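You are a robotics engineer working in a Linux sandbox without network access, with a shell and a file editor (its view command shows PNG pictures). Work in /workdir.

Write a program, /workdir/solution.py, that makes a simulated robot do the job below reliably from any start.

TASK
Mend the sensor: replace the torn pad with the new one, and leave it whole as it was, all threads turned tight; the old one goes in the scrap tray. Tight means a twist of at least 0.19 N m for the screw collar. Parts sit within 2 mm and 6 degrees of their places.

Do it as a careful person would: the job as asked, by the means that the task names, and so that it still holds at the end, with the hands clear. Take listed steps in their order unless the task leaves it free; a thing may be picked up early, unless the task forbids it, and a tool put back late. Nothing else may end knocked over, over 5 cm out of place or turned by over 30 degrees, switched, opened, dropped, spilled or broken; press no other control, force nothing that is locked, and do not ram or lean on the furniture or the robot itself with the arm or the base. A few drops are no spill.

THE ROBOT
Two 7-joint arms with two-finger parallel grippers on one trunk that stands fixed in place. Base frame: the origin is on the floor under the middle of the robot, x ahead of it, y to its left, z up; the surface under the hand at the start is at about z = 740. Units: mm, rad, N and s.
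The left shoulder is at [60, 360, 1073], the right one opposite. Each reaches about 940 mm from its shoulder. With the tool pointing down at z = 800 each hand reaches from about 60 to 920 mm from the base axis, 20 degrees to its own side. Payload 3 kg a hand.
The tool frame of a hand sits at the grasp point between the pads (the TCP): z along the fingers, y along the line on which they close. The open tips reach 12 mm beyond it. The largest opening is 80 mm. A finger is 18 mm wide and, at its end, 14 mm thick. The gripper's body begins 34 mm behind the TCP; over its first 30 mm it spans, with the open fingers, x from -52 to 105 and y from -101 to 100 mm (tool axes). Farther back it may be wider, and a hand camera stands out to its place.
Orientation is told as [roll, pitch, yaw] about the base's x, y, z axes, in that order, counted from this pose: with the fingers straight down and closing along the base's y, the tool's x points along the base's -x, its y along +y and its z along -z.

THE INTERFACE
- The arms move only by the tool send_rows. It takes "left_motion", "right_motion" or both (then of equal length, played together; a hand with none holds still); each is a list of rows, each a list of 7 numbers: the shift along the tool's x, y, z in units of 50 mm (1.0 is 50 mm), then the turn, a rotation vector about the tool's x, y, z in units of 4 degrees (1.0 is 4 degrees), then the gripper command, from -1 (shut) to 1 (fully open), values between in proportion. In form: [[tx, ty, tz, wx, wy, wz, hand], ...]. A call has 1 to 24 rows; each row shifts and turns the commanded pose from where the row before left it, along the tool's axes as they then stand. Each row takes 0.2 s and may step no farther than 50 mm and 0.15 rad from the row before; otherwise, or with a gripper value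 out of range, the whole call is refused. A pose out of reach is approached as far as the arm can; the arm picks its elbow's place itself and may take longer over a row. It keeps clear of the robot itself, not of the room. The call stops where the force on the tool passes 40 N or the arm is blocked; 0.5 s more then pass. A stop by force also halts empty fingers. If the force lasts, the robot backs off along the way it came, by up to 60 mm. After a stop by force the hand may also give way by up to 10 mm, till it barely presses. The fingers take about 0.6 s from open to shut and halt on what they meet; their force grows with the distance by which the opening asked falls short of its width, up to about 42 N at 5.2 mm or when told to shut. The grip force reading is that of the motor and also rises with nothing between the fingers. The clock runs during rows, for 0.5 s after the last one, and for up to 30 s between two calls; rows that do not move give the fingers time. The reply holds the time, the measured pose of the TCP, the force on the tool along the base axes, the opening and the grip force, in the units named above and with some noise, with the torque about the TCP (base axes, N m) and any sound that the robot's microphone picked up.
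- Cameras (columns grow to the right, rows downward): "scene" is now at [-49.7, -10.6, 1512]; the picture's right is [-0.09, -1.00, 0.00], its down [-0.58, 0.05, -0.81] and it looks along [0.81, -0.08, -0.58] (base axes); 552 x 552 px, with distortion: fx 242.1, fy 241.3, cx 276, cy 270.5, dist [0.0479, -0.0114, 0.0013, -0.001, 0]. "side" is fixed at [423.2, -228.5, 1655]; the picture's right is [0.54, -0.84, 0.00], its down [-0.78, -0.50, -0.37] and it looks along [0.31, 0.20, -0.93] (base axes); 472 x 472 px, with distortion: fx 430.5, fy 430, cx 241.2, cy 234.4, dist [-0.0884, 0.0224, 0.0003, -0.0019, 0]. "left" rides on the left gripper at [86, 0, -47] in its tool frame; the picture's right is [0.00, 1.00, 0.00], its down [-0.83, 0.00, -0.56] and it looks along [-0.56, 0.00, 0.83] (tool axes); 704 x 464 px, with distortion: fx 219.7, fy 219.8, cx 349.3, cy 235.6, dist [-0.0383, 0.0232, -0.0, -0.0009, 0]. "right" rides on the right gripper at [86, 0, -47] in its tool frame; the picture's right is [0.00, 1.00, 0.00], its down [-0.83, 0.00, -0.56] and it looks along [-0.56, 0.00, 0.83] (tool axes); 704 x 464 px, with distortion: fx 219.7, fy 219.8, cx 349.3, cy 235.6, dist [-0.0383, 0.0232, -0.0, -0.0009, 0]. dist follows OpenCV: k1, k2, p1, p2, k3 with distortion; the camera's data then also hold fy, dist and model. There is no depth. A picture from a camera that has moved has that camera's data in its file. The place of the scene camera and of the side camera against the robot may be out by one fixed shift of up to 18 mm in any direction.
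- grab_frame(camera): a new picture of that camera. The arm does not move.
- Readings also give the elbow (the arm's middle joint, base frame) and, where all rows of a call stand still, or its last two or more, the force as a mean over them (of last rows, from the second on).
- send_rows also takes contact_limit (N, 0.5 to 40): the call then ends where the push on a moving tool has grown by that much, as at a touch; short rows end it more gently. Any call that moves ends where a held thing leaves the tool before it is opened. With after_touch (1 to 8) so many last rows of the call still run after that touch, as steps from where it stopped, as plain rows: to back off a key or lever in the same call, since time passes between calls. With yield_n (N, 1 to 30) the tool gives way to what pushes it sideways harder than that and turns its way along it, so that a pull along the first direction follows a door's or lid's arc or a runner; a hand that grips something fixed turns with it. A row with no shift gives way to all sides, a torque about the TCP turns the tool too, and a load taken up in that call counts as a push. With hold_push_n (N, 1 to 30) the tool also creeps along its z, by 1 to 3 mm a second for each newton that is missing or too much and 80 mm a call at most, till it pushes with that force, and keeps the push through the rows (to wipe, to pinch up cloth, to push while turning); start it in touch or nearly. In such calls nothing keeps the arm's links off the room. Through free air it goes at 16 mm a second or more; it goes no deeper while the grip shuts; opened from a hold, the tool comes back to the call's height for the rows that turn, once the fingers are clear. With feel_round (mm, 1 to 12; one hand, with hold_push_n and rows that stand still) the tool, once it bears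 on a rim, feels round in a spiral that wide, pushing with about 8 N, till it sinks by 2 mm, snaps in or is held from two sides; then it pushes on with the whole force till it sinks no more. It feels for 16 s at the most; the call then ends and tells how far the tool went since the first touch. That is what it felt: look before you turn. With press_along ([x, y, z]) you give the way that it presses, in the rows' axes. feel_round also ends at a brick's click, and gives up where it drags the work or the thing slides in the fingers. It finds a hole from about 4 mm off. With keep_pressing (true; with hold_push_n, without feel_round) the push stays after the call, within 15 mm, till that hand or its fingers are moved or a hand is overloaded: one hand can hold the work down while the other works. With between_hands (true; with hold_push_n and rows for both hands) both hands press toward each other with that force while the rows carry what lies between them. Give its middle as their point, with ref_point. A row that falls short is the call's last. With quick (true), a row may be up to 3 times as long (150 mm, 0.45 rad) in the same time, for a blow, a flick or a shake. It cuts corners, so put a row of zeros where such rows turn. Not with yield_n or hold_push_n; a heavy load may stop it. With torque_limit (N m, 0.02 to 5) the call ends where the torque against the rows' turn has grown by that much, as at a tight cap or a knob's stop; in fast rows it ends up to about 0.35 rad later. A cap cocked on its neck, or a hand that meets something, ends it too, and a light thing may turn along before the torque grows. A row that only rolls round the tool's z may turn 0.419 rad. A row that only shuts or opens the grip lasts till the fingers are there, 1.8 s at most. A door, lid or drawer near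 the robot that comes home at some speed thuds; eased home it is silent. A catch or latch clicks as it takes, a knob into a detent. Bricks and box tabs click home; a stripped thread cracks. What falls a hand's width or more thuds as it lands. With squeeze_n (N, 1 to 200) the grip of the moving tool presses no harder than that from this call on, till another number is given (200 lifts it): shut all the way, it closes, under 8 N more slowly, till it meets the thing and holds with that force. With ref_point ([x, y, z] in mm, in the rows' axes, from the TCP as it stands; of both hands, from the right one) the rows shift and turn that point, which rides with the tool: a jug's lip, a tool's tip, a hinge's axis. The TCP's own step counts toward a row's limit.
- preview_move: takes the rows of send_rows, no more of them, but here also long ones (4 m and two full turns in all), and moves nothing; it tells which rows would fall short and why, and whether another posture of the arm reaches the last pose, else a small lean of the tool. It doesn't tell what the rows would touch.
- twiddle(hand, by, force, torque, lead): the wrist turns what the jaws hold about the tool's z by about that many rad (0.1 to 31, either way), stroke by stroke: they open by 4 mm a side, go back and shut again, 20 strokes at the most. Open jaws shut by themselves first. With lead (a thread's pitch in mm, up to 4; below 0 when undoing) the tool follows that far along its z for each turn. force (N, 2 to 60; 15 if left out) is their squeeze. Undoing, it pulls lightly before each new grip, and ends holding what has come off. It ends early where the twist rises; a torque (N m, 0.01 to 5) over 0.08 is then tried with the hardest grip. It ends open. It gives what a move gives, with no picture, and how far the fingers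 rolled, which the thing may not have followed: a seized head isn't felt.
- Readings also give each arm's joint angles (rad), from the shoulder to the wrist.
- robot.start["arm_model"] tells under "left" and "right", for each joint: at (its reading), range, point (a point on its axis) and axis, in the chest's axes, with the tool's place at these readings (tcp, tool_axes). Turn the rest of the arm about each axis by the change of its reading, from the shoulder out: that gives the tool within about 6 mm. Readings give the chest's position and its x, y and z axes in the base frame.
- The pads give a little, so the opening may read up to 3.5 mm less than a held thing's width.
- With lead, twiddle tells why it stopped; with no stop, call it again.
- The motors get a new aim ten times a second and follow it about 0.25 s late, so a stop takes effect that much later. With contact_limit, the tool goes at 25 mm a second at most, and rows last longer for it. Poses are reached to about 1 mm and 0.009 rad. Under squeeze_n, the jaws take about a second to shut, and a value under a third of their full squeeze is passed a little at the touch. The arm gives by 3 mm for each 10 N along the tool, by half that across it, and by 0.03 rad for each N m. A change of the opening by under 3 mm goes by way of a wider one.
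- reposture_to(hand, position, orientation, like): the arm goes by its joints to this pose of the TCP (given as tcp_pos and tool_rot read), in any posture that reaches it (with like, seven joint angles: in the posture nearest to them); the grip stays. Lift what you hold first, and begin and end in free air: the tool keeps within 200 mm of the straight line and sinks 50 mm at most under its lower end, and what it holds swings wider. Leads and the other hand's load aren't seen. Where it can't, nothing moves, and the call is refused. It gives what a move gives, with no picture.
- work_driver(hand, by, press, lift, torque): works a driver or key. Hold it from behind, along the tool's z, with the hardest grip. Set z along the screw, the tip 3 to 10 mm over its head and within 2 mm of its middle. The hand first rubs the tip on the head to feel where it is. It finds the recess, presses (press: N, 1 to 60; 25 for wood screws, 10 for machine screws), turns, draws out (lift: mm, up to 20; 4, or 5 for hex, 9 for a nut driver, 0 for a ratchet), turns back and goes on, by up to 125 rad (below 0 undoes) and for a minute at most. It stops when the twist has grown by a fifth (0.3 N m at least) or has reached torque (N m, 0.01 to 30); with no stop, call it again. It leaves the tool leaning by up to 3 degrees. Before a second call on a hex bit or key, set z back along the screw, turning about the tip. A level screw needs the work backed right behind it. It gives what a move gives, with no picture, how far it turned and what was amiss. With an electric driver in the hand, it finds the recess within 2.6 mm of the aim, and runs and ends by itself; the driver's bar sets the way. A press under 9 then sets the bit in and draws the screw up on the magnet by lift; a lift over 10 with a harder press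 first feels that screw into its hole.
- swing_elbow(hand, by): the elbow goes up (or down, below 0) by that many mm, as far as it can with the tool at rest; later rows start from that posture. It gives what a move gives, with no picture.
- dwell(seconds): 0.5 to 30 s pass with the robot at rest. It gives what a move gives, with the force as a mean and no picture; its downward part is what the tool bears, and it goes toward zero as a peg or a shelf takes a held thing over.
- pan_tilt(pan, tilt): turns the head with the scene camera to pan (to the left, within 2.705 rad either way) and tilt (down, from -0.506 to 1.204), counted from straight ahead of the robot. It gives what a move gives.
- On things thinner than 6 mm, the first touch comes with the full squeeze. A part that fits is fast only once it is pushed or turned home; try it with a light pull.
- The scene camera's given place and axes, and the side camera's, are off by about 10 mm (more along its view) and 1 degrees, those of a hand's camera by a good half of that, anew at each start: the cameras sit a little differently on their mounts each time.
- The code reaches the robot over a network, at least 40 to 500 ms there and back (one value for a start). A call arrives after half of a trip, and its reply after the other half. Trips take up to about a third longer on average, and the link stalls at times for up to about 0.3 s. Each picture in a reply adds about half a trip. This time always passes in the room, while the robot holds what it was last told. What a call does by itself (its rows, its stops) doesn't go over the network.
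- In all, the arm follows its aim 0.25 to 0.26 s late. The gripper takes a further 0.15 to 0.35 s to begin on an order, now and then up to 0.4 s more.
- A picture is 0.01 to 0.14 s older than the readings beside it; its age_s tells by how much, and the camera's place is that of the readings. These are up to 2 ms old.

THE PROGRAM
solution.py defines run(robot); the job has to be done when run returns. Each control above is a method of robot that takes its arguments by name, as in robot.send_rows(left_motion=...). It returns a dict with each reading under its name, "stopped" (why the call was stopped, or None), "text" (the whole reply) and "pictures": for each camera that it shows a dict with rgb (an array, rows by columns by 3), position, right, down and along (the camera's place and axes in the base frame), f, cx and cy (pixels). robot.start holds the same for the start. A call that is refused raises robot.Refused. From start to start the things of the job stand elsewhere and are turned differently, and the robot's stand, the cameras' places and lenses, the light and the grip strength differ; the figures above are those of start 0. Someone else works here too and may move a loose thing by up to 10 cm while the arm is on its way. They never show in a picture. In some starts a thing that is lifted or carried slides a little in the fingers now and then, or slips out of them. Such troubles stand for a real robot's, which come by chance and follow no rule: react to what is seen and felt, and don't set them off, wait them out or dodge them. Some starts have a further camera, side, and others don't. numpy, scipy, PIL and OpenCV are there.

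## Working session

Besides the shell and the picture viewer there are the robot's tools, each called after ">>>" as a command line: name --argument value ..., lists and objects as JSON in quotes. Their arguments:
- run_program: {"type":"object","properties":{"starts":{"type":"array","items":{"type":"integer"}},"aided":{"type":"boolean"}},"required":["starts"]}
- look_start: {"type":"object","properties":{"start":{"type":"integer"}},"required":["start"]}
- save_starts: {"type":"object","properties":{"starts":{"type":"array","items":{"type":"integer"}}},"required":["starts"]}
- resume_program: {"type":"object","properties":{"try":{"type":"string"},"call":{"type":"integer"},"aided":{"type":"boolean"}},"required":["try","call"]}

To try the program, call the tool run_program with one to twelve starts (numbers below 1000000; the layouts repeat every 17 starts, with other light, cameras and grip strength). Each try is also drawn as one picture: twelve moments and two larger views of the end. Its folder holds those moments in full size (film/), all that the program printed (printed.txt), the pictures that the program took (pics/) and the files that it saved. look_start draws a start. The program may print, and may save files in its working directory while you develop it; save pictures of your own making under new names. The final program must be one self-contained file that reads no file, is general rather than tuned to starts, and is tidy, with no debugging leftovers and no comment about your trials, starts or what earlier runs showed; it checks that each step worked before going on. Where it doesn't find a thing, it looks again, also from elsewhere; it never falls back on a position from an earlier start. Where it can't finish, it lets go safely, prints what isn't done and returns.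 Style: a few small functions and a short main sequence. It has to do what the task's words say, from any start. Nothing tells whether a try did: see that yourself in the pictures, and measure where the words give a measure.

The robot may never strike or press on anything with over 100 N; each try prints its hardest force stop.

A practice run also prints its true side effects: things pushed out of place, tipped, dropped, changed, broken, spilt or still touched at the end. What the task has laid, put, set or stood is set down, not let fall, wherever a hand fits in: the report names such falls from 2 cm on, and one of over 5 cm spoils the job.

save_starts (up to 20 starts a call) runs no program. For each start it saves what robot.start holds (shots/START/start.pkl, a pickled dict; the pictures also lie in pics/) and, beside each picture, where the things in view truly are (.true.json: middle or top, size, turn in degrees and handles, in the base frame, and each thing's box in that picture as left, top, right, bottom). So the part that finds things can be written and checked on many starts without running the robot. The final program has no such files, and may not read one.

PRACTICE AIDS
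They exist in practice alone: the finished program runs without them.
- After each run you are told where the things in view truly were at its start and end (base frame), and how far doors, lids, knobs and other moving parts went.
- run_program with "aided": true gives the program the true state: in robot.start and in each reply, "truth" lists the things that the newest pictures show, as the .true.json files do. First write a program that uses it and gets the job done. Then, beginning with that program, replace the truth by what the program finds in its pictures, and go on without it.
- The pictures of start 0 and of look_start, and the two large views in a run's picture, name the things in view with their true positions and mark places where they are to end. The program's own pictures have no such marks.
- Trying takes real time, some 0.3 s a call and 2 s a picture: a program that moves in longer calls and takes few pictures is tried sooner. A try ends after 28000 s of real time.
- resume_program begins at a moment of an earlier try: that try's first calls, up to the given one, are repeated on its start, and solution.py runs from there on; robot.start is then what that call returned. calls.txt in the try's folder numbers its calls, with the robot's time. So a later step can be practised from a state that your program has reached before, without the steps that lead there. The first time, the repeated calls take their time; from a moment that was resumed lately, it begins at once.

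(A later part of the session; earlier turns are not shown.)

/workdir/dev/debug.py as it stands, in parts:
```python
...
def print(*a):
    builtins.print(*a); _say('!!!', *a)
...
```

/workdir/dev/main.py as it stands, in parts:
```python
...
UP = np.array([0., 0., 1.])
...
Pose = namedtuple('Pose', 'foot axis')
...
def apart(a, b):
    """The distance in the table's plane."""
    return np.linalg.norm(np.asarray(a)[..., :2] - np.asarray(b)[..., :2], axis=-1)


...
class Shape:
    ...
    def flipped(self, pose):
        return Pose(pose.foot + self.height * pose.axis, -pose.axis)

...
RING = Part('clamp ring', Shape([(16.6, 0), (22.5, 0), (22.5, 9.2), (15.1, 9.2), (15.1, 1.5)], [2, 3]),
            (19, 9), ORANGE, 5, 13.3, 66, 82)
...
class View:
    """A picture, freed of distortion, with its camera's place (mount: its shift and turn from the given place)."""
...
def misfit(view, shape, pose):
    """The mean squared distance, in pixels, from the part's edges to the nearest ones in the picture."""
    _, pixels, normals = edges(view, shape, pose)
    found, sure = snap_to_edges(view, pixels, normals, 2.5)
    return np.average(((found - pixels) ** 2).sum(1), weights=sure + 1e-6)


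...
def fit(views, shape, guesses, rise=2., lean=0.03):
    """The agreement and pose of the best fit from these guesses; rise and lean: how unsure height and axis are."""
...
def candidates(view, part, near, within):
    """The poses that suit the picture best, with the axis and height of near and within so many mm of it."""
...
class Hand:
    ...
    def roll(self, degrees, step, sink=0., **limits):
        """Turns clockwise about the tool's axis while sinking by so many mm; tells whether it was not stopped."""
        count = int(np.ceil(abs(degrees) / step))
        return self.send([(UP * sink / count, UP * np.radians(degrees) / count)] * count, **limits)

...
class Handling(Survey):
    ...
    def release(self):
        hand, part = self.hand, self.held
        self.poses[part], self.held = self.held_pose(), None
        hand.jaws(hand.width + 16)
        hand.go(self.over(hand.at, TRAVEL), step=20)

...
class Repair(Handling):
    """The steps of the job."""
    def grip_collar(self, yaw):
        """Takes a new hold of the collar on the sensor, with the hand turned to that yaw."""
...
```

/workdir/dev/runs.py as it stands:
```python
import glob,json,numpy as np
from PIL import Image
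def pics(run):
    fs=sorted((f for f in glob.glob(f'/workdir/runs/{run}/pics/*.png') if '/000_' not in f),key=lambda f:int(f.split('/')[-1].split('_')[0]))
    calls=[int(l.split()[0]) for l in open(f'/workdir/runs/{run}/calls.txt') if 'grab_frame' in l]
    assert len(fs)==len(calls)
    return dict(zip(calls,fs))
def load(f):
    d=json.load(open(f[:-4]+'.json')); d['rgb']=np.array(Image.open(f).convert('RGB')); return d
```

>>> run_program --starts '[138,139,140,141,142,143,144,145,146,147,148,149]'

```text
start 138: the program ran to its end; ended at 621 s after 312 calls; force stops 0; side effects: none; picture: runs/046_start138/film.png
truly, at the start (base frame, mm): new pad middle [832.0, -226.0, 755.0], turned 126.0 degrees; clamp ring middle [770.0, -50.0, 810.0], turned -90.0 degrees; screw collar middle [770.0, -50.0, 802.0], turned -90.0 degrees; torn pad middle [770.0, -50.0, 807.0], turned -90.0 degrees; scrap top [762.0, 180.0, 744.0], turned -65.0 degrees; scrap tray middle [762.0, 180.0, 754.0], turned -65.0 degrees; spares dish middle [668.0, -251.0, 747.0], turned -75.0 degrees; cradle bracket middle [530.0, -110.0, 760.0], turned 91.0 degrees
truly, at the end (base frame, mm): new pad middle [770.0, -50.0, 807.0], turned 124.0 degrees; clamp ring middle [769.0, -50.0, 810.0], turned -91.0 degrees; screw collar middle [770.0, -50.0, 802.0], turned 60.0 degrees; torn pad middle [764.0, 180.0, 759.0], turned -90.0 degrees; scrap top [762.0, 180.0, 744.0], turned -65.0 degrees
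Trouble: the screw collar is not rightly between the fingers.
The sensor is mended.

start 139: the program ran to its end; ended at 498 s after 300 calls; force stops 0; side effects: none; picture: runs/046_start139/film.png
truly, at the start (base frame, mm): new pad middle [521.0, -44.0, 755.0], turned -67.0 degrees; clamp ring middle [670.0, -50.0, 810.0], turned -90.0 degrees; screw collar middle [670.0, -50.0, 802.0], turned -90.0 degrees; torn pad middle [670.0, -50.0, 807.0], turned -90.0 degrees; scrap top [671.0, 227.0, 744.0], turned -107.0 degrees; scrap tray middle [671.0, 227.0, 754.0], turned -107.0 degrees; spares dish middle [688.0, -260.0, 747.0], turned -92.0 degrees; cradle bracket middle [430.0, -110.0, 760.0], turned 91.0 degrees; touch sensor leaflet middle [899.0, 2.0, 873.0], turned -87.0 degrees
truly, at the end (base frame, mm): new pad middle [670.0, -50.0, 807.0], turned -66.0 degrees; clamp ring middle [670.0, -50.0, 810.0], turned -90.0 degrees; screw collar middle [670.0, -50.0, 802.0], turned -43.0 degrees; torn pad middle [672.0, 225.0, 759.0], turned -90.0 degrees; scrap top [671.0, 227.0, 744.0], turned -107.0 degrees
The sensor is mended.

start 140: the program ran to its end; ended at 484 s after 298 calls; force stops 0; side effects: none; picture: runs/046_start140/film.png
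truly, at the start (base frame, mm): new pad middle [558.0, 93.0, 755.0], turned -40.0 degrees; clamp ring middle [670.0, 50.0, 810.0], turned -90.0 degrees; screw collar middle [670.0, 50.0, 802.0], turned -90.0 degrees; torn pad middle [670.0, 50.0, 807.0], turned -90.0 degrees; scrap top [575.0, 292.0, 744.0], turned -124.0 degrees; scrap tray middle [575.0, 292.0, 754.0], turned -124.0 degrees; spares dish middle [704.0, -110.0, 747.0], turned -89.0 degrees; cradle bracket middle [430.0, -10.0, 760.0], turned 91.0 degrees; touch sensor leaflet middle [860.0, 172.0, 873.0], turned -92.0 degrees
truly, at the end (base frame, mm): new pad middle [670.0, 49.0, 807.0], turned -39.0 degrees; clamp ring middle [670.0, 50.0, 810.0], turned -91.0 degrees; screw collar middle [670.0, 50.0, 802.0], turned -46.0 degrees; torn pad middle [578.0, 291.0, 759.0], turned -90.0 degrees; scrap top [575.0, 292.0, 744.0], turned -124.0 degrees; scrap tray middle [575.0, 292.0, 754.0], turned -124.0 degrees
The sensor is mended.

start 141: the program ran to its end; ended at 519 s after 301 calls; force stops 0; side effects: none; picture: runs/046_start141/film.png
truly, at the start (base frame, mm): new pad middle [571.0, -419.0, 755.0], turned -170.0 degrees; clamp ring middle [720.0, -150.0, 810.0], turned -90.0 degrees; screw collar middle [720.0, -150.0, 802.0], turned -90.0 degrees; torn pad middle [720.0, -150.0, 807.0], turned -90.0 degrees; scrap top [622.0, -36.0, 744.0], turned -117.0 degrees; scrap tray middle [622.0, -36.0, 754.0], turned -117.0 degrees; cradle bracket middle [480.0, -210.0, 760.0], turned 92.0 degrees; spares dish middle [670.0, -284.0, 747.0], turned -99.0 degrees
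truly, at the end (base frame, mm): new pad middle [720.0, -150.0, 807.0], turned -165.0 degrees; clamp ring middle [720.0, -149.0, 810.0], turned -90.0 degrees; screw collar middle [720.0, -150.0, 802.0], turned -43.0 degrees; torn pad middle [624.0, -36.0, 759.0], turned -90.0 degrees; scrap top [622.0, -36.0, 744.0], turned -117.0 degrees
Trouble: the new pad is no longer where it was seen.
Trouble: the new pad is not rightly between the fingers.
The sensor is mended.

start 142: the program ran to its end; ended at 519 s after 305 calls; force stops 0; side effects: none; picture: runs/046_start142/film.png
truly, at the start (base frame, mm): new pad middle [791.0, -60.0, 755.0], turned -16.0 degrees; clamp ring middle [720.0, 0.0, 810.0], turned -90.0 degrees; screw collar middle [720.0, 0.0, 802.0], turned -90.0 degrees; torn pad middle [720.0, 0.0, 807.0], turned -90.0 degrees; scrap top [655.0, 165.0, 744.0], turned -104.0 degrees; spares dish middle [615.0, -193.0, 747.0], turned -70.0 degrees; cradle bracket middle [480.0, -60.0, 760.0], turned 91.0 degrees; scrap tray middle [655.0, 165.0, 754.0], turned -104.0 degrees
truly, at the end (base frame, mm): new pad middle [720.0, 0.0, 807.0], turned -61.0 degrees; clamp ring middle [720.0, 0.0, 810.0], turned -90.0 degrees; screw collar middle [720.0, 0.0, 802.0], turned -48.0 degrees; torn pad middle [653.0, 165.0, 759.0], turned -90.0 degrees; scrap top [655.0, 165.0, 744.0], turned -104.0 degrees
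Trouble: the new pad is no longer where it was seen.
The sensor is mended.

start 143: the program ran to its end; ended at 528 s after 302 calls; force stops 0; side effects: none; picture: runs/046_start143/film.png
truly, at the start (base frame, mm): new pad middle [774.0, -51.0, 755.0], turned -140.0 degrees; clamp ring middle [670.0, 50.0, 810.0], turned -90.0 degrees; screw collar middle [670.0, 50.0, 802.0], turned -90.0 degrees; torn pad middle [670.0, 50.0, 807.0], turned -90.0 degrees; scrap top [649.0, 228.0, 744.0], turned -64.0 degrees; spares dish middle [590.0, -100.0, 747.0], turned -105.0 degrees; scrap tray middle [649.0, 228.0, 754.0], turned -64.0 degrees; cradle bracket middle [430.0, -10.0, 760.0], turned 91.0 degrees
truly, at the end (base frame, mm): new pad middle [669.0, 50.0, 807.0], turned -112.0 degrees; clamp ring middle [670.0, 51.0, 810.0], turned -90.0 degrees; screw collar middle [670.0, 50.0, 802.0], turned -95.0 degrees; torn pad middle [650.0, 229.0, 759.0], turned -90.0 degrees; scrap top [649.0, 228.0, 744.0], turned -64.0 degrees
The sensor is mended.

start 144: the program ran to its end; ended at 661 s after 337 calls; force stops 0; side effects: none; picture: runs/046_start144/film.png
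truly, at the start (base frame, mm): new pad middle [722.0, -274.0, 755.0], turned 48.0 degrees; clamp ring middle [670.0, -150.0, 810.0], turned -90.0 degrees; screw collar middle [670.0, -150.0, 802.0], turned -90.0 degrees; torn pad middle [670.0, -150.0, 807.0], turned -90.0 degrees; scrap top [653.0, 50.0, 744.0], turned -98.0 degrees; spares dish middle [607.0, -313.0, 747.0], turned -90.0 degrees; scrap tray middle [653.0, 50.0, 754.0], turned -98.0 degrees; cradle bracket middle [430.0, -210.0, 760.0], turned 92.0 degrees; touch sensor leaflet middle [893.0, -43.0, 873.0], turned -91.0 degrees
truly, at the end (base frame, mm): new pad middle [670.0, -150.0, 807.0], turned 3.0 degrees; clamp ring middle [670.0, -151.0, 810.0], turned -90.0 degrees; screw collar middle [670.0, -150.0, 802.0], turned 51.0 degrees; torn pad middle [654.0, 50.0, 759.0], turned -90.0 degrees; scrap top [653.0, 50.0, 744.0], turned -98.0 degrees; spares dish middle [603.0, -323.0, 747.0], turned -92.0 degrees; roller middle [590.0, 825.0, 770.0], turned -90.0 degrees
Trouble: stopped in row 12 (right hand): the held thing left the tool; the commanded pose is now the measured one.
Trouble: stopped in row 6 (right hand): the held thing left the tool; the commanded pose is now the measured one.
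Trouble: stopped in row 7 (right hand): the held thing left the tool; the commanded pose is now the measured one.
The sensor is mended.

start 145: the program ran to its end; ended at 493 s after 269 calls; force stops 0; side effects: none; picture: runs/046_start145/film.png
truly, at the start (base frame, mm): new pad middle [548.0, -194.0, 755.0], turned -25.0 degrees; clamp ring middle [670.0, -100.0, 810.0], turned -90.0 degrees; screw collar middle [670.0, -100.0, 802.0], turned -90.0 degrees; torn pad middle [670.0, -100.0, 807.0], turned -90.0 degrees; scrap top [651.0, 51.0, 744.0], turned -94.0 degrees; scrap tray middle [651.0, 51.0, 754.0], turned -94.0 degrees; spares dish middle [654.0, -335.0, 747.0], turned -73.0 degrees; cradle bracket middle [430.0, -160.0, 760.0], turned 92.0 degrees; touch sensor leaflet middle [882.0, -43.0, 873.0], turned -91.0 degrees
truly, at the end (base frame, mm): new pad middle [670.0, -100.0, 807.0], turned -25.0 degrees; clamp ring middle [670.0, -100.0, 810.0], turned -90.0 degrees; screw collar middle [670.0, -100.0, 802.0], turned -90.0 degrees; torn pad middle [652.0, 50.0, 759.0], turned -90.0 degrees; scrap top [651.0, 51.0, 744.0], turned -94.0 degrees; spares dish middle [654.0, -335.0, 747.0], turned -73.0 degrees
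Trouble: the screw collar is no longer where it was seen.
The sensor is mended.

start 146: the program ran to its end; ended at 583 s after 320 calls; force stops 0; side effects: none; picture: runs/046_start146/film.png
truly, at the start (base frame, mm): new pad middle [740.0, -239.0, 755.0], turned 176.0 degrees; clamp ring middle [670.0, -150.0, 810.0], turned -90.0 degrees; screw collar middle [670.0, -150.0, 802.0], turned -90.0 degrees; torn pad middle [670.0, -150.0, 807.0], turned -90.0 degrees; scrap top [743.0, 48.0, 744.0], turned -77.0 degrees; spares dish middle [594.0, -321.0, 747.0], turned -111.0 degrees; cradle bracket middle [430.0, -210.0, 760.0], turned 91.0 degrees
truly, at the end (base frame, mm): new pad middle [670.0, -150.0, 807.0], turned 172.0 degrees; clamp ring middle [670.0, -151.0, 810.0], turned -91.0 degrees; screw collar middle [670.0, -150.0, 802.0], turned -45.0 degrees; torn pad middle [744.0, 47.0, 759.0], turned -90.0 degrees; scrap top [743.0, 48.0, 744.0], turned -77.0 degrees; spares dish middle [594.0, -321.0, 747.0], turned -111.0 degrees; roller middle [590.0, 825.0, 770.0], turned -90.0 degrees
The sensor is mended.

start 147: the program ran to its end; ended at 538 s after 274 calls; force stops 0; side effects: none; picture: runs/046_start147/film.png
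truly, at the start (base frame, mm): new pad middle [540.0, -173.0, 755.0], turned 154.0 degrees; clamp ring middle [670.0, -150.0, 810.0], turned -90.0 degrees; screw collar middle [670.0, -150.0, 802.0], turned -90.0 degrees; torn pad middle [670.0, -150.0, 807.0], turned -90.0 degrees; scrap top [661.0, 24.0, 744.0], turned -71.0 degrees; spares dish middle [608.0, -361.0, 747.0], turned -110.0 degrees; scrap tray middle [661.0, 24.0, 754.0], turned -71.0 degrees; cradle bracket middle [430.0, -210.0, 760.0], turned 91.0 degrees
truly, at the end (base frame, mm): new pad middle [670.0, -150.0, 807.0], turned 109.0 degrees; clamp ring middle [670.0, -150.0, 810.0], turned -90.0 degrees; screw collar middle [670.0, -150.0, 802.0], turned -49.0 degrees; torn pad middle [662.0, 24.0, 759.0], turned -90.0 degrees; scrap top [661.0, 24.0, 744.0], turned -71.0 degrees; spares dish middle [608.0, -361.0, 747.0], turned -110.0 degrees; roller middle [590.0, 825.0, 770.0], turned -90.0 degrees
Trouble: the new pad is no longer where it was seen.
The sensor is mended.

start 148: the program ran to its end; ended at 583 s after 297 calls; force stops 0; side effects: none; picture: runs/046_start148/film.png
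truly, at the start (base frame, mm): new pad middle [745.0, -63.0, 755.0], turned 63.0 degrees; clamp ring middle [720.0, 50.0, 810.0], turned -90.0 degrees; screw collar middle [720.0, 50.0, 802.0], turned -90.0 degrees; torn pad middle [720.0, 50.0, 807.0], turned -90.0 degrees; scrap top [692.0, 321.0, 744.0], turned -91.0 degrees; spares dish middle [624.0, -90.0, 747.0], turned -53.0 degrees; scrap tray middle [692.0, 321.0, 754.0], turned -91.0 degrees; cradle bracket middle [480.0, -10.0, 760.0], turned 91.0 degrees
truly, at the end (base frame, mm): new pad middle [720.0, 50.0, 807.0], turned 2.0 degrees; clamp ring middle [719.0, 50.0, 810.0], turned -90.0 degrees; screw collar middle [720.0, 50.0, 802.0], turned -44.0 degrees; torn pad middle [695.0, 321.0, 759.0], turned -90.0 degrees; scrap top [692.0, 321.0, 744.0], turned -91.0 degrees
The sensor is mended.

start 149: the program ran to its end; ended at 574 s after 303 calls; force stops 0; side effects: none; picture: runs/046_start149/film.png
truly, at the start (base frame, mm): new pad middle [770.0, -166.0, 755.0], turned -106.0 degrees; clamp ring middle [670.0, 0.0, 810.0], turned -90.0 degrees; screw collar middle [670.0, 0.0, 802.0], turned -90.0 degrees; torn pad middle [670.0, 0.0, 807.0], turned -90.0 degrees; scrap top [805.0, 246.0, 744.0], turned -117.0 degrees; spares dish middle [553.0, -106.0, 747.0], turned -110.0 degrees; cradle bracket middle [430.0, -60.0, 760.0], turned 91.0 degrees; scrap tray middle [805.0, 246.0, 754.0], turned -117.0 degrees
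truly, at the end (base frame, mm): new pad middle [669.0, 0.0, 807.0], turned -107.0 degrees; clamp ring middle [669.0, 0.0, 810.0], turned -85.0 degrees; screw collar middle [670.0, 0.0, 802.0], turned -45.0 degrees; torn pad middle [803.0, 247.0, 759.0], turned -90.0 degrees; scrap top [805.0, 246.0, 744.0], turned -117.0 degrees
The sensor is mended.
```

```bash
cd /workdir; cat /tmp/ev3.py; cat dev/probe.py; for d in runs/046_*; do echo $d $(wc -l < $d/calls.txt) $(tail -1 $d/calls.txt | cut -c1-100); done; tail -32 runs/046_start144/calls.txt | cut -c1-200; ls runs/046_start144
```

```text
import sys,time; sys.path.insert(0,'/workdir/dev')
from main import *
from runs import *
import types
# 1. the lying pad on the sensor
P=pics('032_start133')
mount=np.array([-1.83345556e+00,3.75880834e-01,9.34992799e+00,-5.56623183e-03,4.74750054e-04,-4.37451326e-03])
s=Survey.__new__(Survey); s.table=740.; s.sensor=np.array([670.6,49.6,740]); s.fallen=True
for a,b in ((285,287),(107,109),(320,322)):
    t=time.time(); vs=[View(load(P[k]),mount) for k in (a,b)]
    near=Pose(s.seat(TORN_PAD),UP)
    places=[(near,30)]+[(p,110) for p in s.stances(TORN_PAD,near.foot)]+[(p,15) for p in s.perches(TORN_PAD)]
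    g=[x for n,w in places for x in candidates(vs[0],TORN_PAD,n,w)]
    p=spot(vs,TORN_PAD,g,4)
    print(a,len(g),p and (np.round(p.foot+15*p.axis,1),np.round(p.axis,2),[round(agreement(v,PAD,p),2) for v in vs]),round(time.time()-t,1))
# 2. the ring's way up in ordinary tries
n=bad=0
for d in sorted(glob.glob('/workdir/runs/02[67]_start*')+glob.glob('/workdir/runs/03[12]_start*')):
    run=d.split('/')[-1]; P=pics(run)
    for k,f in P.items():
        j=json.load(open(f[:-4]+'.json'))
        if not 795<j['position'][2]<812: continue
        v=View(load(f),np.zeros(6)); tcp=v.eye+v.axes@[0,45,87]; tcp[2]=740
        g=[x for r in (-8,-4,0,4,8) for x in candidates(v,RING,Pose(tcp+r*UP,UP),15)[:1]]
        if not g: continue
        sc,p=fit([v],RING.shape,g,rise=6)
        if sc<0.85 or apart(p.foot,tcp)>20: continue
        n+=1
        if way_up(v,RING.shape,p).axis[2]<0: print('flipped',run,k)
print(n)
def run(robot):
    s = robot.start
    print({k: s[k] for k in ('right_tcp_pos','right_tool_rot','right_wrist_force','right_grip_width','stopped','time_s') if k in s})
    r = robot.grab_frame(camera='right')
    for t in r.get('truth', []):
        if t['name'] in ('screw collar','clamp ring','torn pad','new pad'): print(t['name'], t.get('centre'), t.get('tilt'))
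runs/046_start138 312 312 621.0 s send_rows
runs/046_start139 300 300 498.0 s send_rows
runs/046_start140 298 298 484.0 s send_rows
runs/046_start141 301 301 518.5 s send_rows
runs/046_start142 305 305 519.2 s send_rows
runs/046_start143 302 302 527.8 s send_rows
runs/046_start144 337 337 661.3 s send_rows
runs/046_start145 269 269 492.8 s send_rows
runs/046_start146 320 320 582.7 s send_rows
runs/046_start147 274 274 537.4 s send_rows
runs/046_start148 297 297 582.5 s send_rows
runs/046_start149 303 303 574.0 s send_rows
306 606.9 s send_rows
307 608.2 s send_rows
308 609.7 s send_rows
309 613.7 s send_rows
310 615.0 s send_rows
311 617.7 s send_rows
312 619.1 s send_rows
313 620.8 s send_rows
314 624.8 s send_rows
315 626.5 s send_rows
316 629.1 s send_rows
317 630.4 s send_rows
318 632.2 s send_rows
319 635.3 s send_rows
320 636.7 s send_rows
321 638.0 s send_rows
322 639.3 s send_rows
323 640.9 s send_rows
324 641.8 s send_rows
325 642.8 s send_rows
326 643.7 s send_rows
327 644.7 s send_rows
328 645.6 s send_rows
329 646.6 s send_rows
330 647.5 s send_rows
331 648.8 s send_rows
332 650.6 s send_rows
333 653.1 s send_rows
334 653.4 s grab_frame
335 657.1 s send_rows
336 657.3 s grab_frame
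337 661.3 s send_rows
calls.txt
film
film.png
pics
printed.txt
solution.py
```

View /workdir/runs/046_start144/film.png

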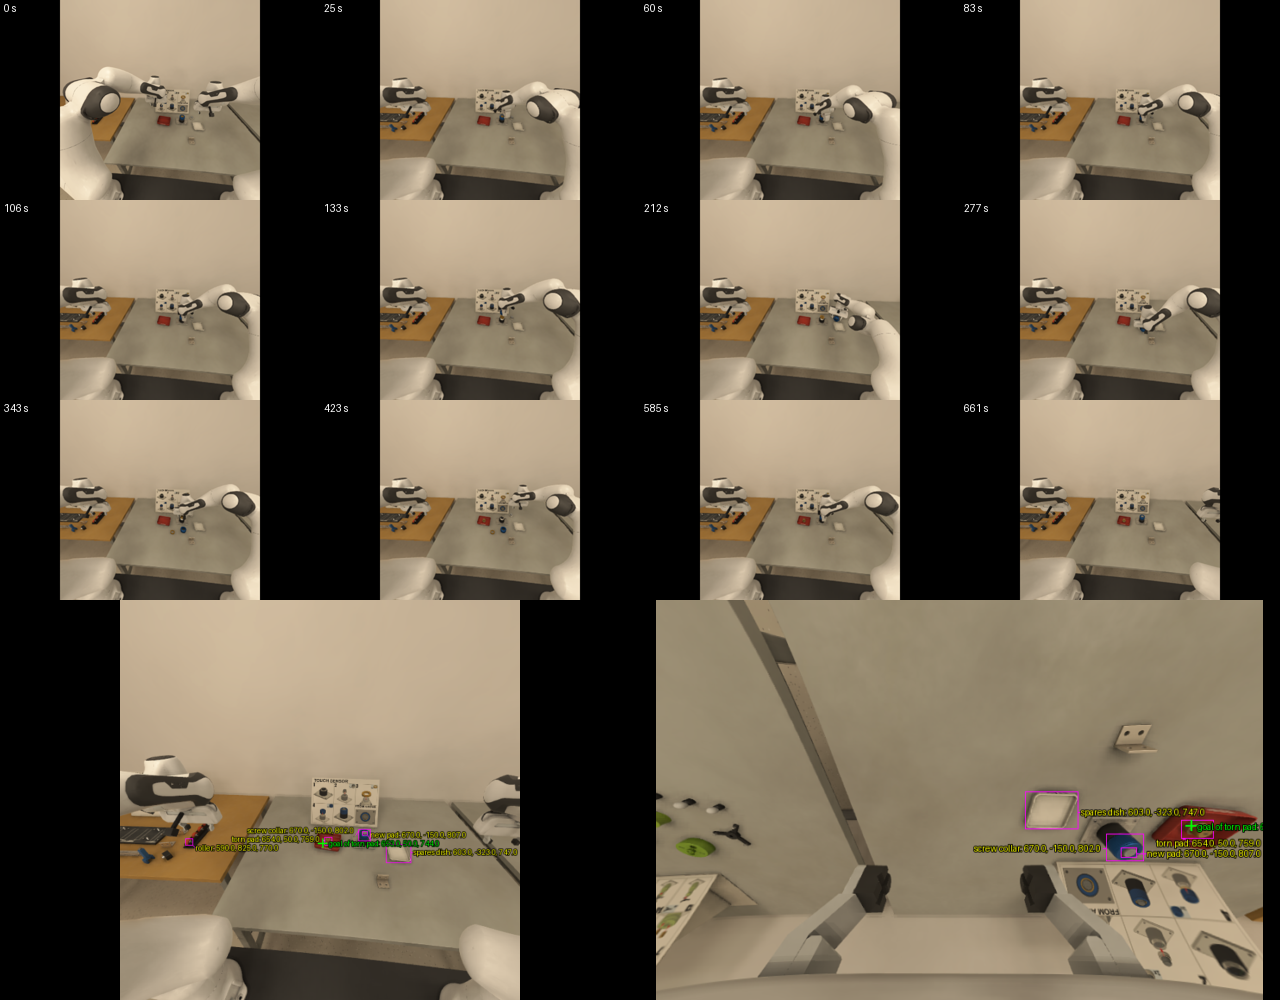

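```bash
cd /workdir; cat > dev/ringcheck.py <<'E'
import sys; sys.path.insert(0,'/workdir/dev')
from main import *
from runs import *
for d in sorted(glob.glob(f'/workdir/runs/{sys.argv[1]}_start*')):
    run=d.split('/')[-1]; P=pics(run); out=[]
    for k,f in P.items():
        j=json.load(open(f[:-4]+'.json'))
        if not 795<j['position'][2]<812: continue
        v=View(load(f),np.zeros(6)); tcp=v.eye+v.axes@[0,45,87]; tcp[2]=740
        g=[x for r in (-8,-4,0,4,8) for x in candidates(v,RING,Pose(tcp+r*UP,UP),15)[:1]]
        if not g: continue
        sc,p=fit([v],RING.shape,g,rise=6)
        if sc<0.8 or apart(p.foot,tcp)>20: continue
        m=[misfit(v,RING.shape,fit([v],RING.shape,[q],rise=3)[1]) for q in (p,RING.shape.flipped(p))]
        out.append(f"call {k} {'UP' if m[0]<m[1] else 'FLIPPED'} {m[0]:.2f}/{m[1]:.2f}")
    print(run,out)
E
python dev/ringcheck.py 046; cp dev/probe.py solution.py
```

```text
046_start138 ['call 228 UP 0.10/0.91']
046_start139 ['call 214 UP 0.09/1.08']
046_start140 ['call 213 UP 0.15/0.97']
046_start141 ['call 216 UP 0.12/1.08']
046_start142 ['call 220 UP 0.08/1.08']
046_start143 ['call 211 UP 0.08/1.08']
046_start144 ['call 246 UP 0.14/0.99']
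046_start145 ['call 175 UP 0.09/1.07']
046_start146 ['call 235 UP 0.10/1.10']
046_start147 ['call 187 UP 0.08/1.12']
046_start148 ['call 211 UP 0.11/1.06']
046_start149 ['call 214 UP 0.11/1.06']
```

>>> resume_program --try "046_start144" --call 335 --aided true

```text
start 144: the program ran to its end; ended at 658 s after 1 calls; force stops 0; side effects: none; picture: runs/047_start144/film.png
truly, at the start (base frame, mm): new pad middle [722.0, -274.0, 755.0], turned 48.0 degrees; clamp ring middle [670.0, -150.0, 810.0], turned -90.0 degrees; screw collar middle [670.0, -150.0, 802.0], turned -90.0 degrees; torn pad middle [670.0, -150.0, 807.0], turned -90.0 degrees; scrap top [653.0, 50.0, 744.0], turned -98.0 degrees; spares dish middle [607.0, -313.0, 747.0], turned -90.0 degrees; scrap tray middle [653.0, 50.0, 754.0], turned -98.0 degrees; cradle bracket middle [430.0, -210.0, 760.0], turned 92.0 degrees; touch sensor leaflet middle [893.0, -43.0, 873.0], turned -91.0 degrees
truly, at the end (base frame, mm): new pad middle [670.0, -150.0, 807.0], turned 3.0 degrees; clamp ring middle [670.0, -151.0, 810.0], turned -90.0 degrees; screw collar middle [670.0, -150.0, 802.0], turned 51.0 degrees; torn pad middle [654.0, 50.0, 759.0], turned -90.0 degrees; scrap top [653.0, 50.0, 744.0], turned -98.0 degrees; spares dish middle [603.0, -323.0, 747.0], turned -92.0 degrees; scrap tray middle [653.0, 50.0, 754.0], turned -98.0 degrees; touch sensor leaflet middle [893.0, -43.0, 873.0], turned -91.0 degrees; cradle bracket middle [430.0, -210.0, 760.0], turned 92.0 degrees; roller middle [590.0, 825.0, 770.0], turned -90.0 degrees
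{'right_tcp_pos': [670.3, -149.2, 860.4], 'right_tool_rot': [-0.002, 0.002, -0.353], 'right_wrist_force': [-0.3, 0.2, -0.4], 'right_grip_width': 73.2, 'stopped': None, 'time_s': 657.1}
new pad [670.0, -150.0, 807.0] 0
clamp ring [670.0, -151.0, 810.0] 0
screw collar [670.0, -150.0, 802.0] 0
torn pad [654.0, 50.0, 759.0] 0
```

```bash
cd /workdir; cp dev/main.py solution.py; cmp solution.py runs/046_start138/solution.py && echo same
```

```text
same
```

>>> run_program --starts '[150,151,152,153,154,155,156,157,158,159,160,161]'

```text
start 150: the program ran to its end; ended at 576 s after 297 calls; force stops 0; side effects: none; picture: runs/048_start150/film.png
truly, at the start (base frame, mm): new pad middle [673.0, -198.0, 755.0], turned -14.0 degrees; clamp ring middle [670.0, 50.0, 810.0], turned -90.0 degrees; screw collar middle [670.0, 50.0, 802.0], turned -90.0 degrees; torn pad middle [670.0, 50.0, 807.0], turned -90.0 degrees; scrap top [613.0, 233.0, 744.0], turned -116.0 degrees; spares dish middle [552.0, -77.0, 747.0], turned -73.0 degrees; cradle bracket middle [430.0, -10.0, 760.0], turned 92.0 degrees; scrap tray middle [613.0, 233.0, 754.0], turned -116.0 degrees
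truly, at the end (base frame, mm): new pad middle [670.0, 50.0, 807.0], turned -13.0 degrees; clamp ring middle [669.0, 50.0, 810.0], turned -90.0 degrees; screw collar middle [670.0, 50.0, 802.0], turned -59.0 degrees; torn pad middle [614.0, 233.0, 759.0], turned -80.0 degrees; scrap top [613.0, 233.0, 744.0], turned -116.0 degrees
The sensor is mended.

start 151: the program ran to its end; ended at 587 s after 323 calls; force stops 0; side effects: none; picture: runs/048_start151/film.png
truly, at the start (base frame, mm): new pad middle [576.0, 19.0, 755.0], turned 106.0 degrees; clamp ring middle [670.0, 0.0, 810.0], turned -90.0 degrees; screw collar middle [670.0, 0.0, 802.0], turned -90.0 degrees; torn pad middle [670.0, 0.0, 807.0], turned -90.0 degrees; scrap top [686.0, 156.0, 744.0], turned -93.0 degrees; scrap tray middle [686.0, 156.0, 754.0], turned -93.0 degrees; cradle bracket middle [430.0, -60.0, 760.0], turned 91.0 degrees; spares dish middle [734.0, -176.0, 747.0], turned -67.0 degrees
truly, at the end (base frame, mm): new pad middle [670.0, 0.0, 807.0], turned 105.0 degrees; clamp ring middle [669.0, 0.0, 810.0], turned -90.0 degrees; screw collar middle [670.0, 0.0, 802.0], turned -45.0 degrees; torn pad middle [688.0, 156.0, 759.0], turned -45.0 degrees; scrap top [686.0, 155.0, 744.0], turned -93.0 degrees
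Trouble: the torn pad was lost from sight.
The sensor is mended.

start 152: the program ran to its end; ended at 667 s after 306 calls; force stops 0; side effects: none; picture: runs/048_start152/film.png
truly, at the start (base frame, mm): new pad middle [777.0, -176.0, 755.0], turned -37.0 degrees; clamp ring middle [670.0, -50.0, 810.0], turned -90.0 degrees; screw collar middle [670.0, -50.0, 802.0], turned -90.0 degrees; torn pad middle [670.0, -50.0, 807.0], turned -90.0 degrees; scrap top [721.0, 221.0, 744.0], turned -65.0 degrees; scrap tray middle [721.0, 221.0, 754.0], turned -65.0 degrees; spares dish middle [561.0, -168.0, 747.0], turned -79.0 degrees; cradle bracket middle [430.0, -110.0, 760.0], turned 92.0 degrees
truly, at the end (base frame, mm): new pad middle [670.0, -50.0, 807.0], turned -81.0 degrees; clamp ring middle [670.0, -50.0, 810.0], turned -90.0 degrees; screw collar middle [670.0, -50.0, 802.0], turned -48.0 degrees; torn pad middle [724.0, 221.0, 759.0], turned -90.0 degrees; scrap top [721.0, 221.0, 744.0], turned -65.0 degrees
Trouble: the new pad is no longer where it was seen.
The sensor is mended.

start 153: the program ran to its end; ended at 481 s after 298 calls; force stops 0; side effects: none; picture: runs/048_start153/film.png
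truly, at the start (base frame, mm): new pad middle [783.0, -282.0, 755.0], turned 145.0 degrees; clamp ring middle [720.0, -150.0, 810.0], turned -90.0 degrees; screw collar middle [720.0, -150.0, 802.0], turned -90.0 degrees; torn pad middle [720.0, -150.0, 807.0], turned -90.0 degrees; scrap top [698.0, 128.0, 744.0], turned -62.0 degrees; cradle bracket middle [480.0, -210.0, 760.0], turned 92.0 degrees; scrap tray middle [698.0, 128.0, 754.0], turned -62.0 degrees; spares dish middle [592.0, -343.0, 747.0], turned -81.0 degrees
truly, at the end (base frame, mm): new pad middle [720.0, -150.0, 807.0], turned 146.0 degrees; clamp ring middle [719.0, -150.0, 810.0], turned -90.0 degrees; screw collar middle [720.0, -150.0, 802.0], turned -43.0 degrees; torn pad middle [700.0, 127.0, 759.0], turned -90.0 degrees; scrap top [698.0, 128.0, 744.0], turned -62.0 degrees; spares dish middle [592.0, -343.0, 747.0], turned -81.0 degrees
The sensor is mended.

start 154: the program ran to its end; ended at 511 s after 296 calls; force stops 0; side effects: none; picture: runs/048_start154/film.png
truly, at the start (base frame, mm): new pad middle [534.0, 44.0, 755.0], turned 128.0 degrees; clamp ring middle [670.0, 50.0, 810.0], turned -90.0 degrees; screw collar middle [670.0, 50.0, 802.0], turned -90.0 degrees; torn pad middle [670.0, 50.0, 807.0], turned -90.0 degrees; scrap top [586.0, 260.0, 744.0], turned -94.0 degrees; spares dish middle [656.0, -140.0, 747.0], turned -90.0 degrees; scrap tray middle [586.0, 260.0, 754.0], turned -94.0 degrees; cradle bracket middle [430.0, -10.0, 760.0], turned 92.0 degrees; touch sensor leaflet middle [928.0, 58.0, 873.0], turned -108.0 degrees
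truly, at the end (base frame, mm): new pad middle [670.0, 50.0, 807.0], turned 127.0 degrees; clamp ring middle [670.0, 49.0, 810.0], turned -85.0 degrees; screw collar middle [670.0, 50.0, 802.0], turned -35.0 degrees; torn pad middle [588.0, 260.0, 759.0], turned -90.0 degrees; scrap top [586.0, 260.0, 744.0], turned -94.0 degrees
The sensor is mended.

start 155: the program ran to its end; ended at 984 s after 475 calls; force stops 0; side effects: none; picture: runs/048_start155/film.png
truly, at the start (base frame, mm): new pad middle [832.0, -226.0, 755.0], turned 126.0 degrees; clamp ring middle [770.0, -50.0, 810.0], turned -90.0 degrees; screw collar middle [770.0, -50.0, 802.0], turned -90.0 degrees; torn pad middle [770.0, -50.0, 807.0], turned -90.0 degrees; scrap top [762.0, 180.0, 744.0], turned -65.0 degrees; cradle bracket middle [530.0, -110.0, 760.0], turned 91.0 degrees; spares dish middle [668.0, -251.0, 747.0], turned -75.0 degrees; scrap tray middle [762.0, 180.0, 754.0], turned -65.0 degrees
truly, at the end (base frame, mm): new pad middle [770.0, -50.0, 807.0], turned 125.0 degrees; clamp ring middle [770.0, -51.0, 810.0], turned -79.0 degrees; screw collar middle [770.0, -50.0, 802.0], turned -158.0 degrees; torn pad middle [763.0, 179.0, 759.0], turned -90.0 degrees; scrap top [762.0, 180.0, 744.0], turned -65.0 degrees
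Trouble: stopped in row 4 (right hand): the held thing left the tool; the commanded pose is now the measured one.
Trouble: stopped in row 11 (right hand): the held thing left the tool; the commanded pose is now the measured one.
Trouble: stopped in row 7 (right hand): the held thing left the tool; the commanded pose is now the measured one.
The sensor is mended.

start 156: the program ran to its end; ended at 527 s after 292 calls; force stops 0; side effects: none; picture: runs/048_start156/film.png
truly, at the start (base frame, mm): new pad middle [521.0, -44.0, 755.0], turned -67.0 degrees; clamp ring middle [670.0, -50.0, 810.0], turned -90.0 degrees; screw collar middle [670.0, -50.0, 802.0], turned -90.0 degrees; torn pad middle [670.0, -50.0, 807.0], turned -90.0 degrees; scrap top [671.0, 227.0, 744.0], turned -107.0 degrees; cradle bracket middle [430.0, -110.0, 760.0], turned 91.0 degrees; spares dish middle [688.0, -260.0, 747.0], turned -92.0 degrees; scrap tray middle [671.0, 227.0, 754.0], turned -107.0 degrees; touch sensor leaflet middle [899.0, 2.0, 873.0], turned -87.0 degrees
truly, at the end (base frame, mm): new pad middle [670.0, -50.0, 807.0], turned -67.0 degrees; clamp ring middle [669.0, -50.0, 810.0], turned -90.0 degrees; screw collar middle [670.0, -50.0, 802.0], turned -44.0 degrees; torn pad middle [673.0, 227.0, 759.0], turned -90.0 degrees; scrap top [671.0, 227.0, 744.0], turned -107.0 degrees
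The sensor is mended.

start 157: the program ran to its end; ended at 514 s after 292 calls; force stops 0; side effects: none; picture: runs/048_start157/film.png
truly, at the start (base frame, mm): new pad middle [558.0, 93.0, 755.0], turned -40.0 degrees; clamp ring middle [670.0, 50.0, 810.0], turned -90.0 degrees; screw collar middle [670.0, 50.0, 802.0], turned -90.0 degrees; torn pad middle [670.0, 50.0, 807.0], turned -90.0 degrees; scrap top [575.0, 292.0, 744.0], turned -124.0 degrees; scrap tray middle [575.0, 292.0, 754.0], turned -124.0 degrees; spares dish middle [704.0, -109.0, 747.0], turned -89.0 degrees; cradle bracket middle [430.0, -10.0, 760.0], turned 92.0 degrees; touch sensor leaflet middle [860.0, 173.0, 873.0], turned -92.0 degrees
truly, at the end (base frame, mm): new pad middle [670.0, 50.0, 807.0], turned -36.0 degrees; clamp ring middle [669.0, 50.0, 810.0], turned -90.0 degrees; screw collar middle [670.0, 50.0, 802.0], turned -47.0 degrees; torn pad middle [578.0, 292.0, 759.0], turned -90.0 degrees; scrap top [575.0, 292.0, 744.0], turned -124.0 degrees; scrap tray middle [575.0, 292.0, 754.0], turned -124.0 degrees
The sensor is mended.

start 158: the program ran to its end; ended at 436 s after 265 calls; force stops 0; side effects: none; picture: runs/048_start158/film.png
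truly, at the start (base frame, mm): new pad middle [571.0, -419.0, 755.0], turned -170.0 degrees; clamp ring middle [720.0, -150.0, 810.0], turned -90.0 degrees; screw collar middle [720.0, -150.0, 802.0], turned -90.0 degrees; torn pad middle [720.0, -150.0, 807.0], turned -90.0 degrees; scrap top [622.0, -36.0, 744.0], turned -117.0 degrees; cradle bracket middle [480.0, -210.0, 760.0], turned 92.0 degrees; spares dish middle [670.0, -284.0, 747.0], turned -99.0 degrees; scrap tray middle [622.0, -36.0, 754.0], turned -117.0 degrees
truly, at the end (base frame, mm): new pad middle [720.0, -150.0, 807.0], turned -170.0 degrees; clamp ring middle [720.0, -149.0, 810.0], turned -84.0 degrees; screw collar middle [720.0, -150.0, 802.0], turned -46.0 degrees; torn pad middle [624.0, -35.0, 759.0], turned -90.0 degrees; scrap top [622.0, -36.0, 744.0], turned -117.0 degrees
The sensor is mended.

start 159: the program ran to its end; ended at 634 s after 301 calls; force stops 0; side effects: none; picture: runs/048_start159/film.png
truly, at the start (base frame, mm): new pad middle [791.0, -60.0, 755.0], turned -16.0 degrees; clamp ring middle [720.0, 0.0, 810.0], turned -90.0 degrees; screw collar middle [720.0, 0.0, 802.0], turned -90.0 degrees; torn pad middle [720.0, 0.0, 807.0], turned -90.0 degrees; scrap top [655.0, 165.0, 744.0], turned -104.0 degrees; spares dish middle [615.0, -193.0, 747.0], turned -70.0 degrees; cradle bracket middle [480.0, -60.0, 760.0], turned 91.0 degrees; scrap tray middle [655.0, 165.0, 754.0], turned -104.0 degrees
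truly, at the end (base frame, mm): new pad middle [720.0, 0.0, 807.0], turned -136.0 degrees; clamp ring middle [720.0, 0.0, 810.0], turned -91.0 degrees; screw collar middle [720.0, 0.0, 802.0], turned -45.0 degrees; torn pad middle [658.0, 166.0, 759.0], turned -90.0 degrees; scrap top [655.0, 165.0, 744.0], turned -104.0 degrees
The sensor is mended.

start 160: the program ran to its end; ended at 473 s after 296 calls; force stops 0; side effects: none; picture: runs/048_start160/film.png
truly, at the start (base frame, mm): new pad middle [774.0, -51.0, 755.0], turned -140.0 degrees; clamp ring middle [670.0, 50.0, 810.0], turned -90.0 degrees; screw collar middle [670.0, 50.0, 802.0], turned -90.0 degrees; torn pad middle [670.0, 50.0, 807.0], turned -90.0 degrees; scrap top [649.0, 228.0, 744.0], turned -64.0 degrees; spares dish middle [590.0, -100.0, 747.0], turned -105.0 degrees; cradle bracket middle [430.0, -10.0, 760.0], turned 91.0 degrees; scrap tray middle [649.0, 228.0, 754.0], turned -64.0 degrees
truly, at the end (base frame, mm): new pad middle [670.0, 50.0, 807.0], turned -109.0 degrees; clamp ring middle [670.0, 50.0, 810.0], turned -90.0 degrees; screw collar middle [670.0, 50.0, 802.0], turned -46.0 degrees; torn pad middle [651.0, 227.0, 759.0], turned -90.0 degrees; scrap top [649.0, 228.0, 744.0], turned -64.0 degrees
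The sensor is mended.

start 161: the program ran to its end; ended at 434 s after 259 calls; force stops 0; side effects: none; picture: runs/048_start161/film.png
truly, at the start (base frame, mm): new pad middle [722.0, -274.0, 755.0], turned 48.0 degrees; clamp ring middle [670.0, -150.0, 810.0], turned -90.0 degrees; screw collar middle [670.0, -150.0, 802.0], turned -90.0 degrees; torn pad middle [670.0, -150.0, 807.0], turned -90.0 degrees; scrap top [653.0, 50.0, 744.0], turned -98.0 degrees; cradle bracket middle [430.0, -210.0, 760.0], turned 92.0 degrees; spares dish middle [607.0, -313.0, 747.0], turned -90.0 degrees; scrap tray middle [653.0, 50.0, 754.0], turned -98.0 degrees
truly, at the end (base frame, mm): new pad middle [670.0, -150.0, 807.0], turned 33.0 degrees; clamp ring middle [670.0, -150.0, 810.0], turned -90.0 degrees; screw collar middle [670.0, -150.0, 802.0], turned -47.0 degrees; torn pad middle [653.0, 50.0, 759.0], turned -90.0 degrees; scrap top [653.0, 50.0, 744.0], turned -98.0 degrees; spares dish middle [607.0, -313.0, 747.0], turned -90.0 degrees; roller middle [590.0, 825.0, 770.0], turned -90.0 degrees
The sensor is mended.
```

```bash
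cd /workdir; cmp solution.py dev/main.py && cmp solution.py runs/048_start155/solution.py && echo same; python dev/ringcheck.py 048; tail -5 runs/048_start155/calls.txt
```

```text
same
048_start150 ['call 215 UP 0.11/1.01']
048_start151 ['call 236 UP 0.07/1.05']
048_start152 ['call 221 UP 0.14/0.96']
048_start153 ['call 212 UP 0.10/0.92']
048_start154 ['call 209 UP 0.23/1.14']
048_start155 ['call 122 FLIPPED 0.91/0.10', 'call 150 FLIPPED 0.93/0.13', 'call 191 UP 0.14/1.05', 'call 303 UP 0.11/1.09']
048_start156 ['call 208 UP 0.17/1.01']
048_start157 ['call 208 UP 0.11/1.15']
048_start158 ['call 178 UP 0.06/1.10']
048_start159 ['call 212 UP 0.18/1.00']
048_start160 ['call 210 UP 0.09/1.17']
048_start161 ['call 176 UP 0.09/1.05']
471 975.0 s send_rows
472 975.2 s grab_frame
473 978.9 s send_rows
474 979.1 s grab_frame
475 983.6 s send_rows
```

View /workdir/runs/048_start155/film.png

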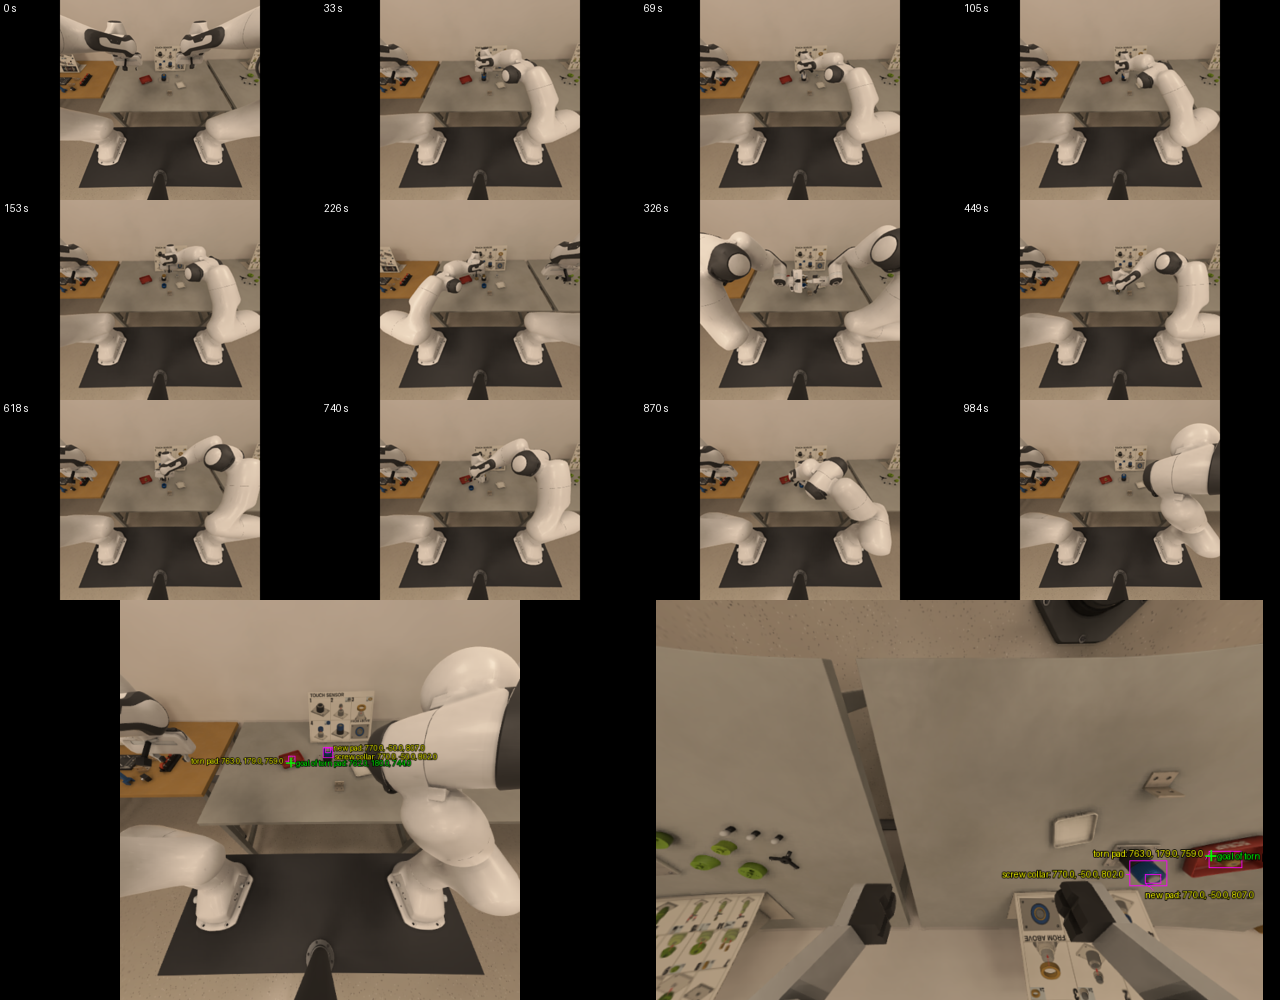

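```bash
cd /workdir; cat > dev/probe2.py <<'E'


def run(robot):
    def show():
        r = robot.grab_frame(camera='right')
        return {t['name']: t for t in r.get('truth', []) if t['name'] in ('screw collar', 'clamp ring', 'torn pad', 'new pad')}
    T = show()
    for n, t in T.items(): print(n, t.get('centre'), 'tilt', t.get('tilt'))
    print({k: v for k, v in T['screw collar'].items() if k not in ('box',)})
    b = Repair(robot); b.table = 740.; b.sensor = np.append(T['screw collar']['centre'][:2], 740.)
    b.grip_collar(30)
    for _ in range(14):
        b.hand.roll(1., 1.)
        t = show()['screw collar']
        print('twist', b.hand.twist, 'collar', {k: v for k, v in t.items() if 'turn' in k or 'yaw' in k})
        if b.hand.twist > 0.24: break
    b.release()
E
cat dev/main.py dev/probe2.py > solution.py
```

```text
(no output)
```

>>> resume_program --try "048_start155" --call 473 --aided true

```text
start 155: the program ran to its end; ended at 993 s after 10 calls; force stops 0; side effects: none; picture: runs/049_start155/film.png
truly, at the start (base frame, mm): new pad middle [832.0, -226.0, 755.0], turned 126.0 degrees; clamp ring middle [770.0, -50.0, 810.0], turned -90.0 degrees; screw collar middle [770.0, -50.0, 802.0], turned -90.0 degrees; torn pad middle [770.0, -50.0, 807.0], turned -90.0 degrees; scrap top [762.0, 180.0, 744.0], turned -65.0 degrees; cradle bracket middle [530.0, -110.0, 760.0], turned 91.0 degrees; spares dish middle [668.0, -251.0, 747.0], turned -75.0 degrees; scrap tray middle [762.0, 180.0, 754.0], turned -65.0 degrees
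truly, at the end (base frame, mm): new pad middle [770.0, -50.0, 807.0], turned 125.0 degrees; clamp ring middle [770.0, -51.0, 810.0], turned -79.0 degrees; screw collar middle [770.0, -50.0, 802.0], turned -158.0 degrees; torn pad middle [763.0, 179.0, 759.0], turned -90.0 degrees; scrap top [762.0, 180.0, 744.0], turned -65.0 degrees; spares dish middle [668.0, -251.0, 747.0], turned -75.0 degrees; scrap tray middle [762.0, 180.0, 754.0], turned -65.0 degrees; cradle bracket middle [530.0, -110.0, 760.0], turned 91.0 degrees; touch sensor leaflet middle [1047.0, -141.0, 873.0], turned -89.0 degrees
new pad [770.0, -50.0, 807.0] tilt 0
clamp ring [770.0, -51.0, 810.0] tilt 0
screw collar [770.0, -50.0, 802.0] tilt 0
torn pad [763.0, 179.0, 759.0] tilt 0
{'name': 'screw collar', 'centre': [770.0, -50.0, 802.0], 'size': [58.0, 58.0, 33.0], 'yaw': -158.0, 'tilt': 0, 'foot_top_z': [786.0, 819.0]}
twist 0.32 collar {'yaw': -158.0}
```

```bash
cd /workdir; cp dev/main.py solution.py; cmp solution.py runs/048_start155/solution.py && echo "clean program restored"
```

```text
clean program restored
```

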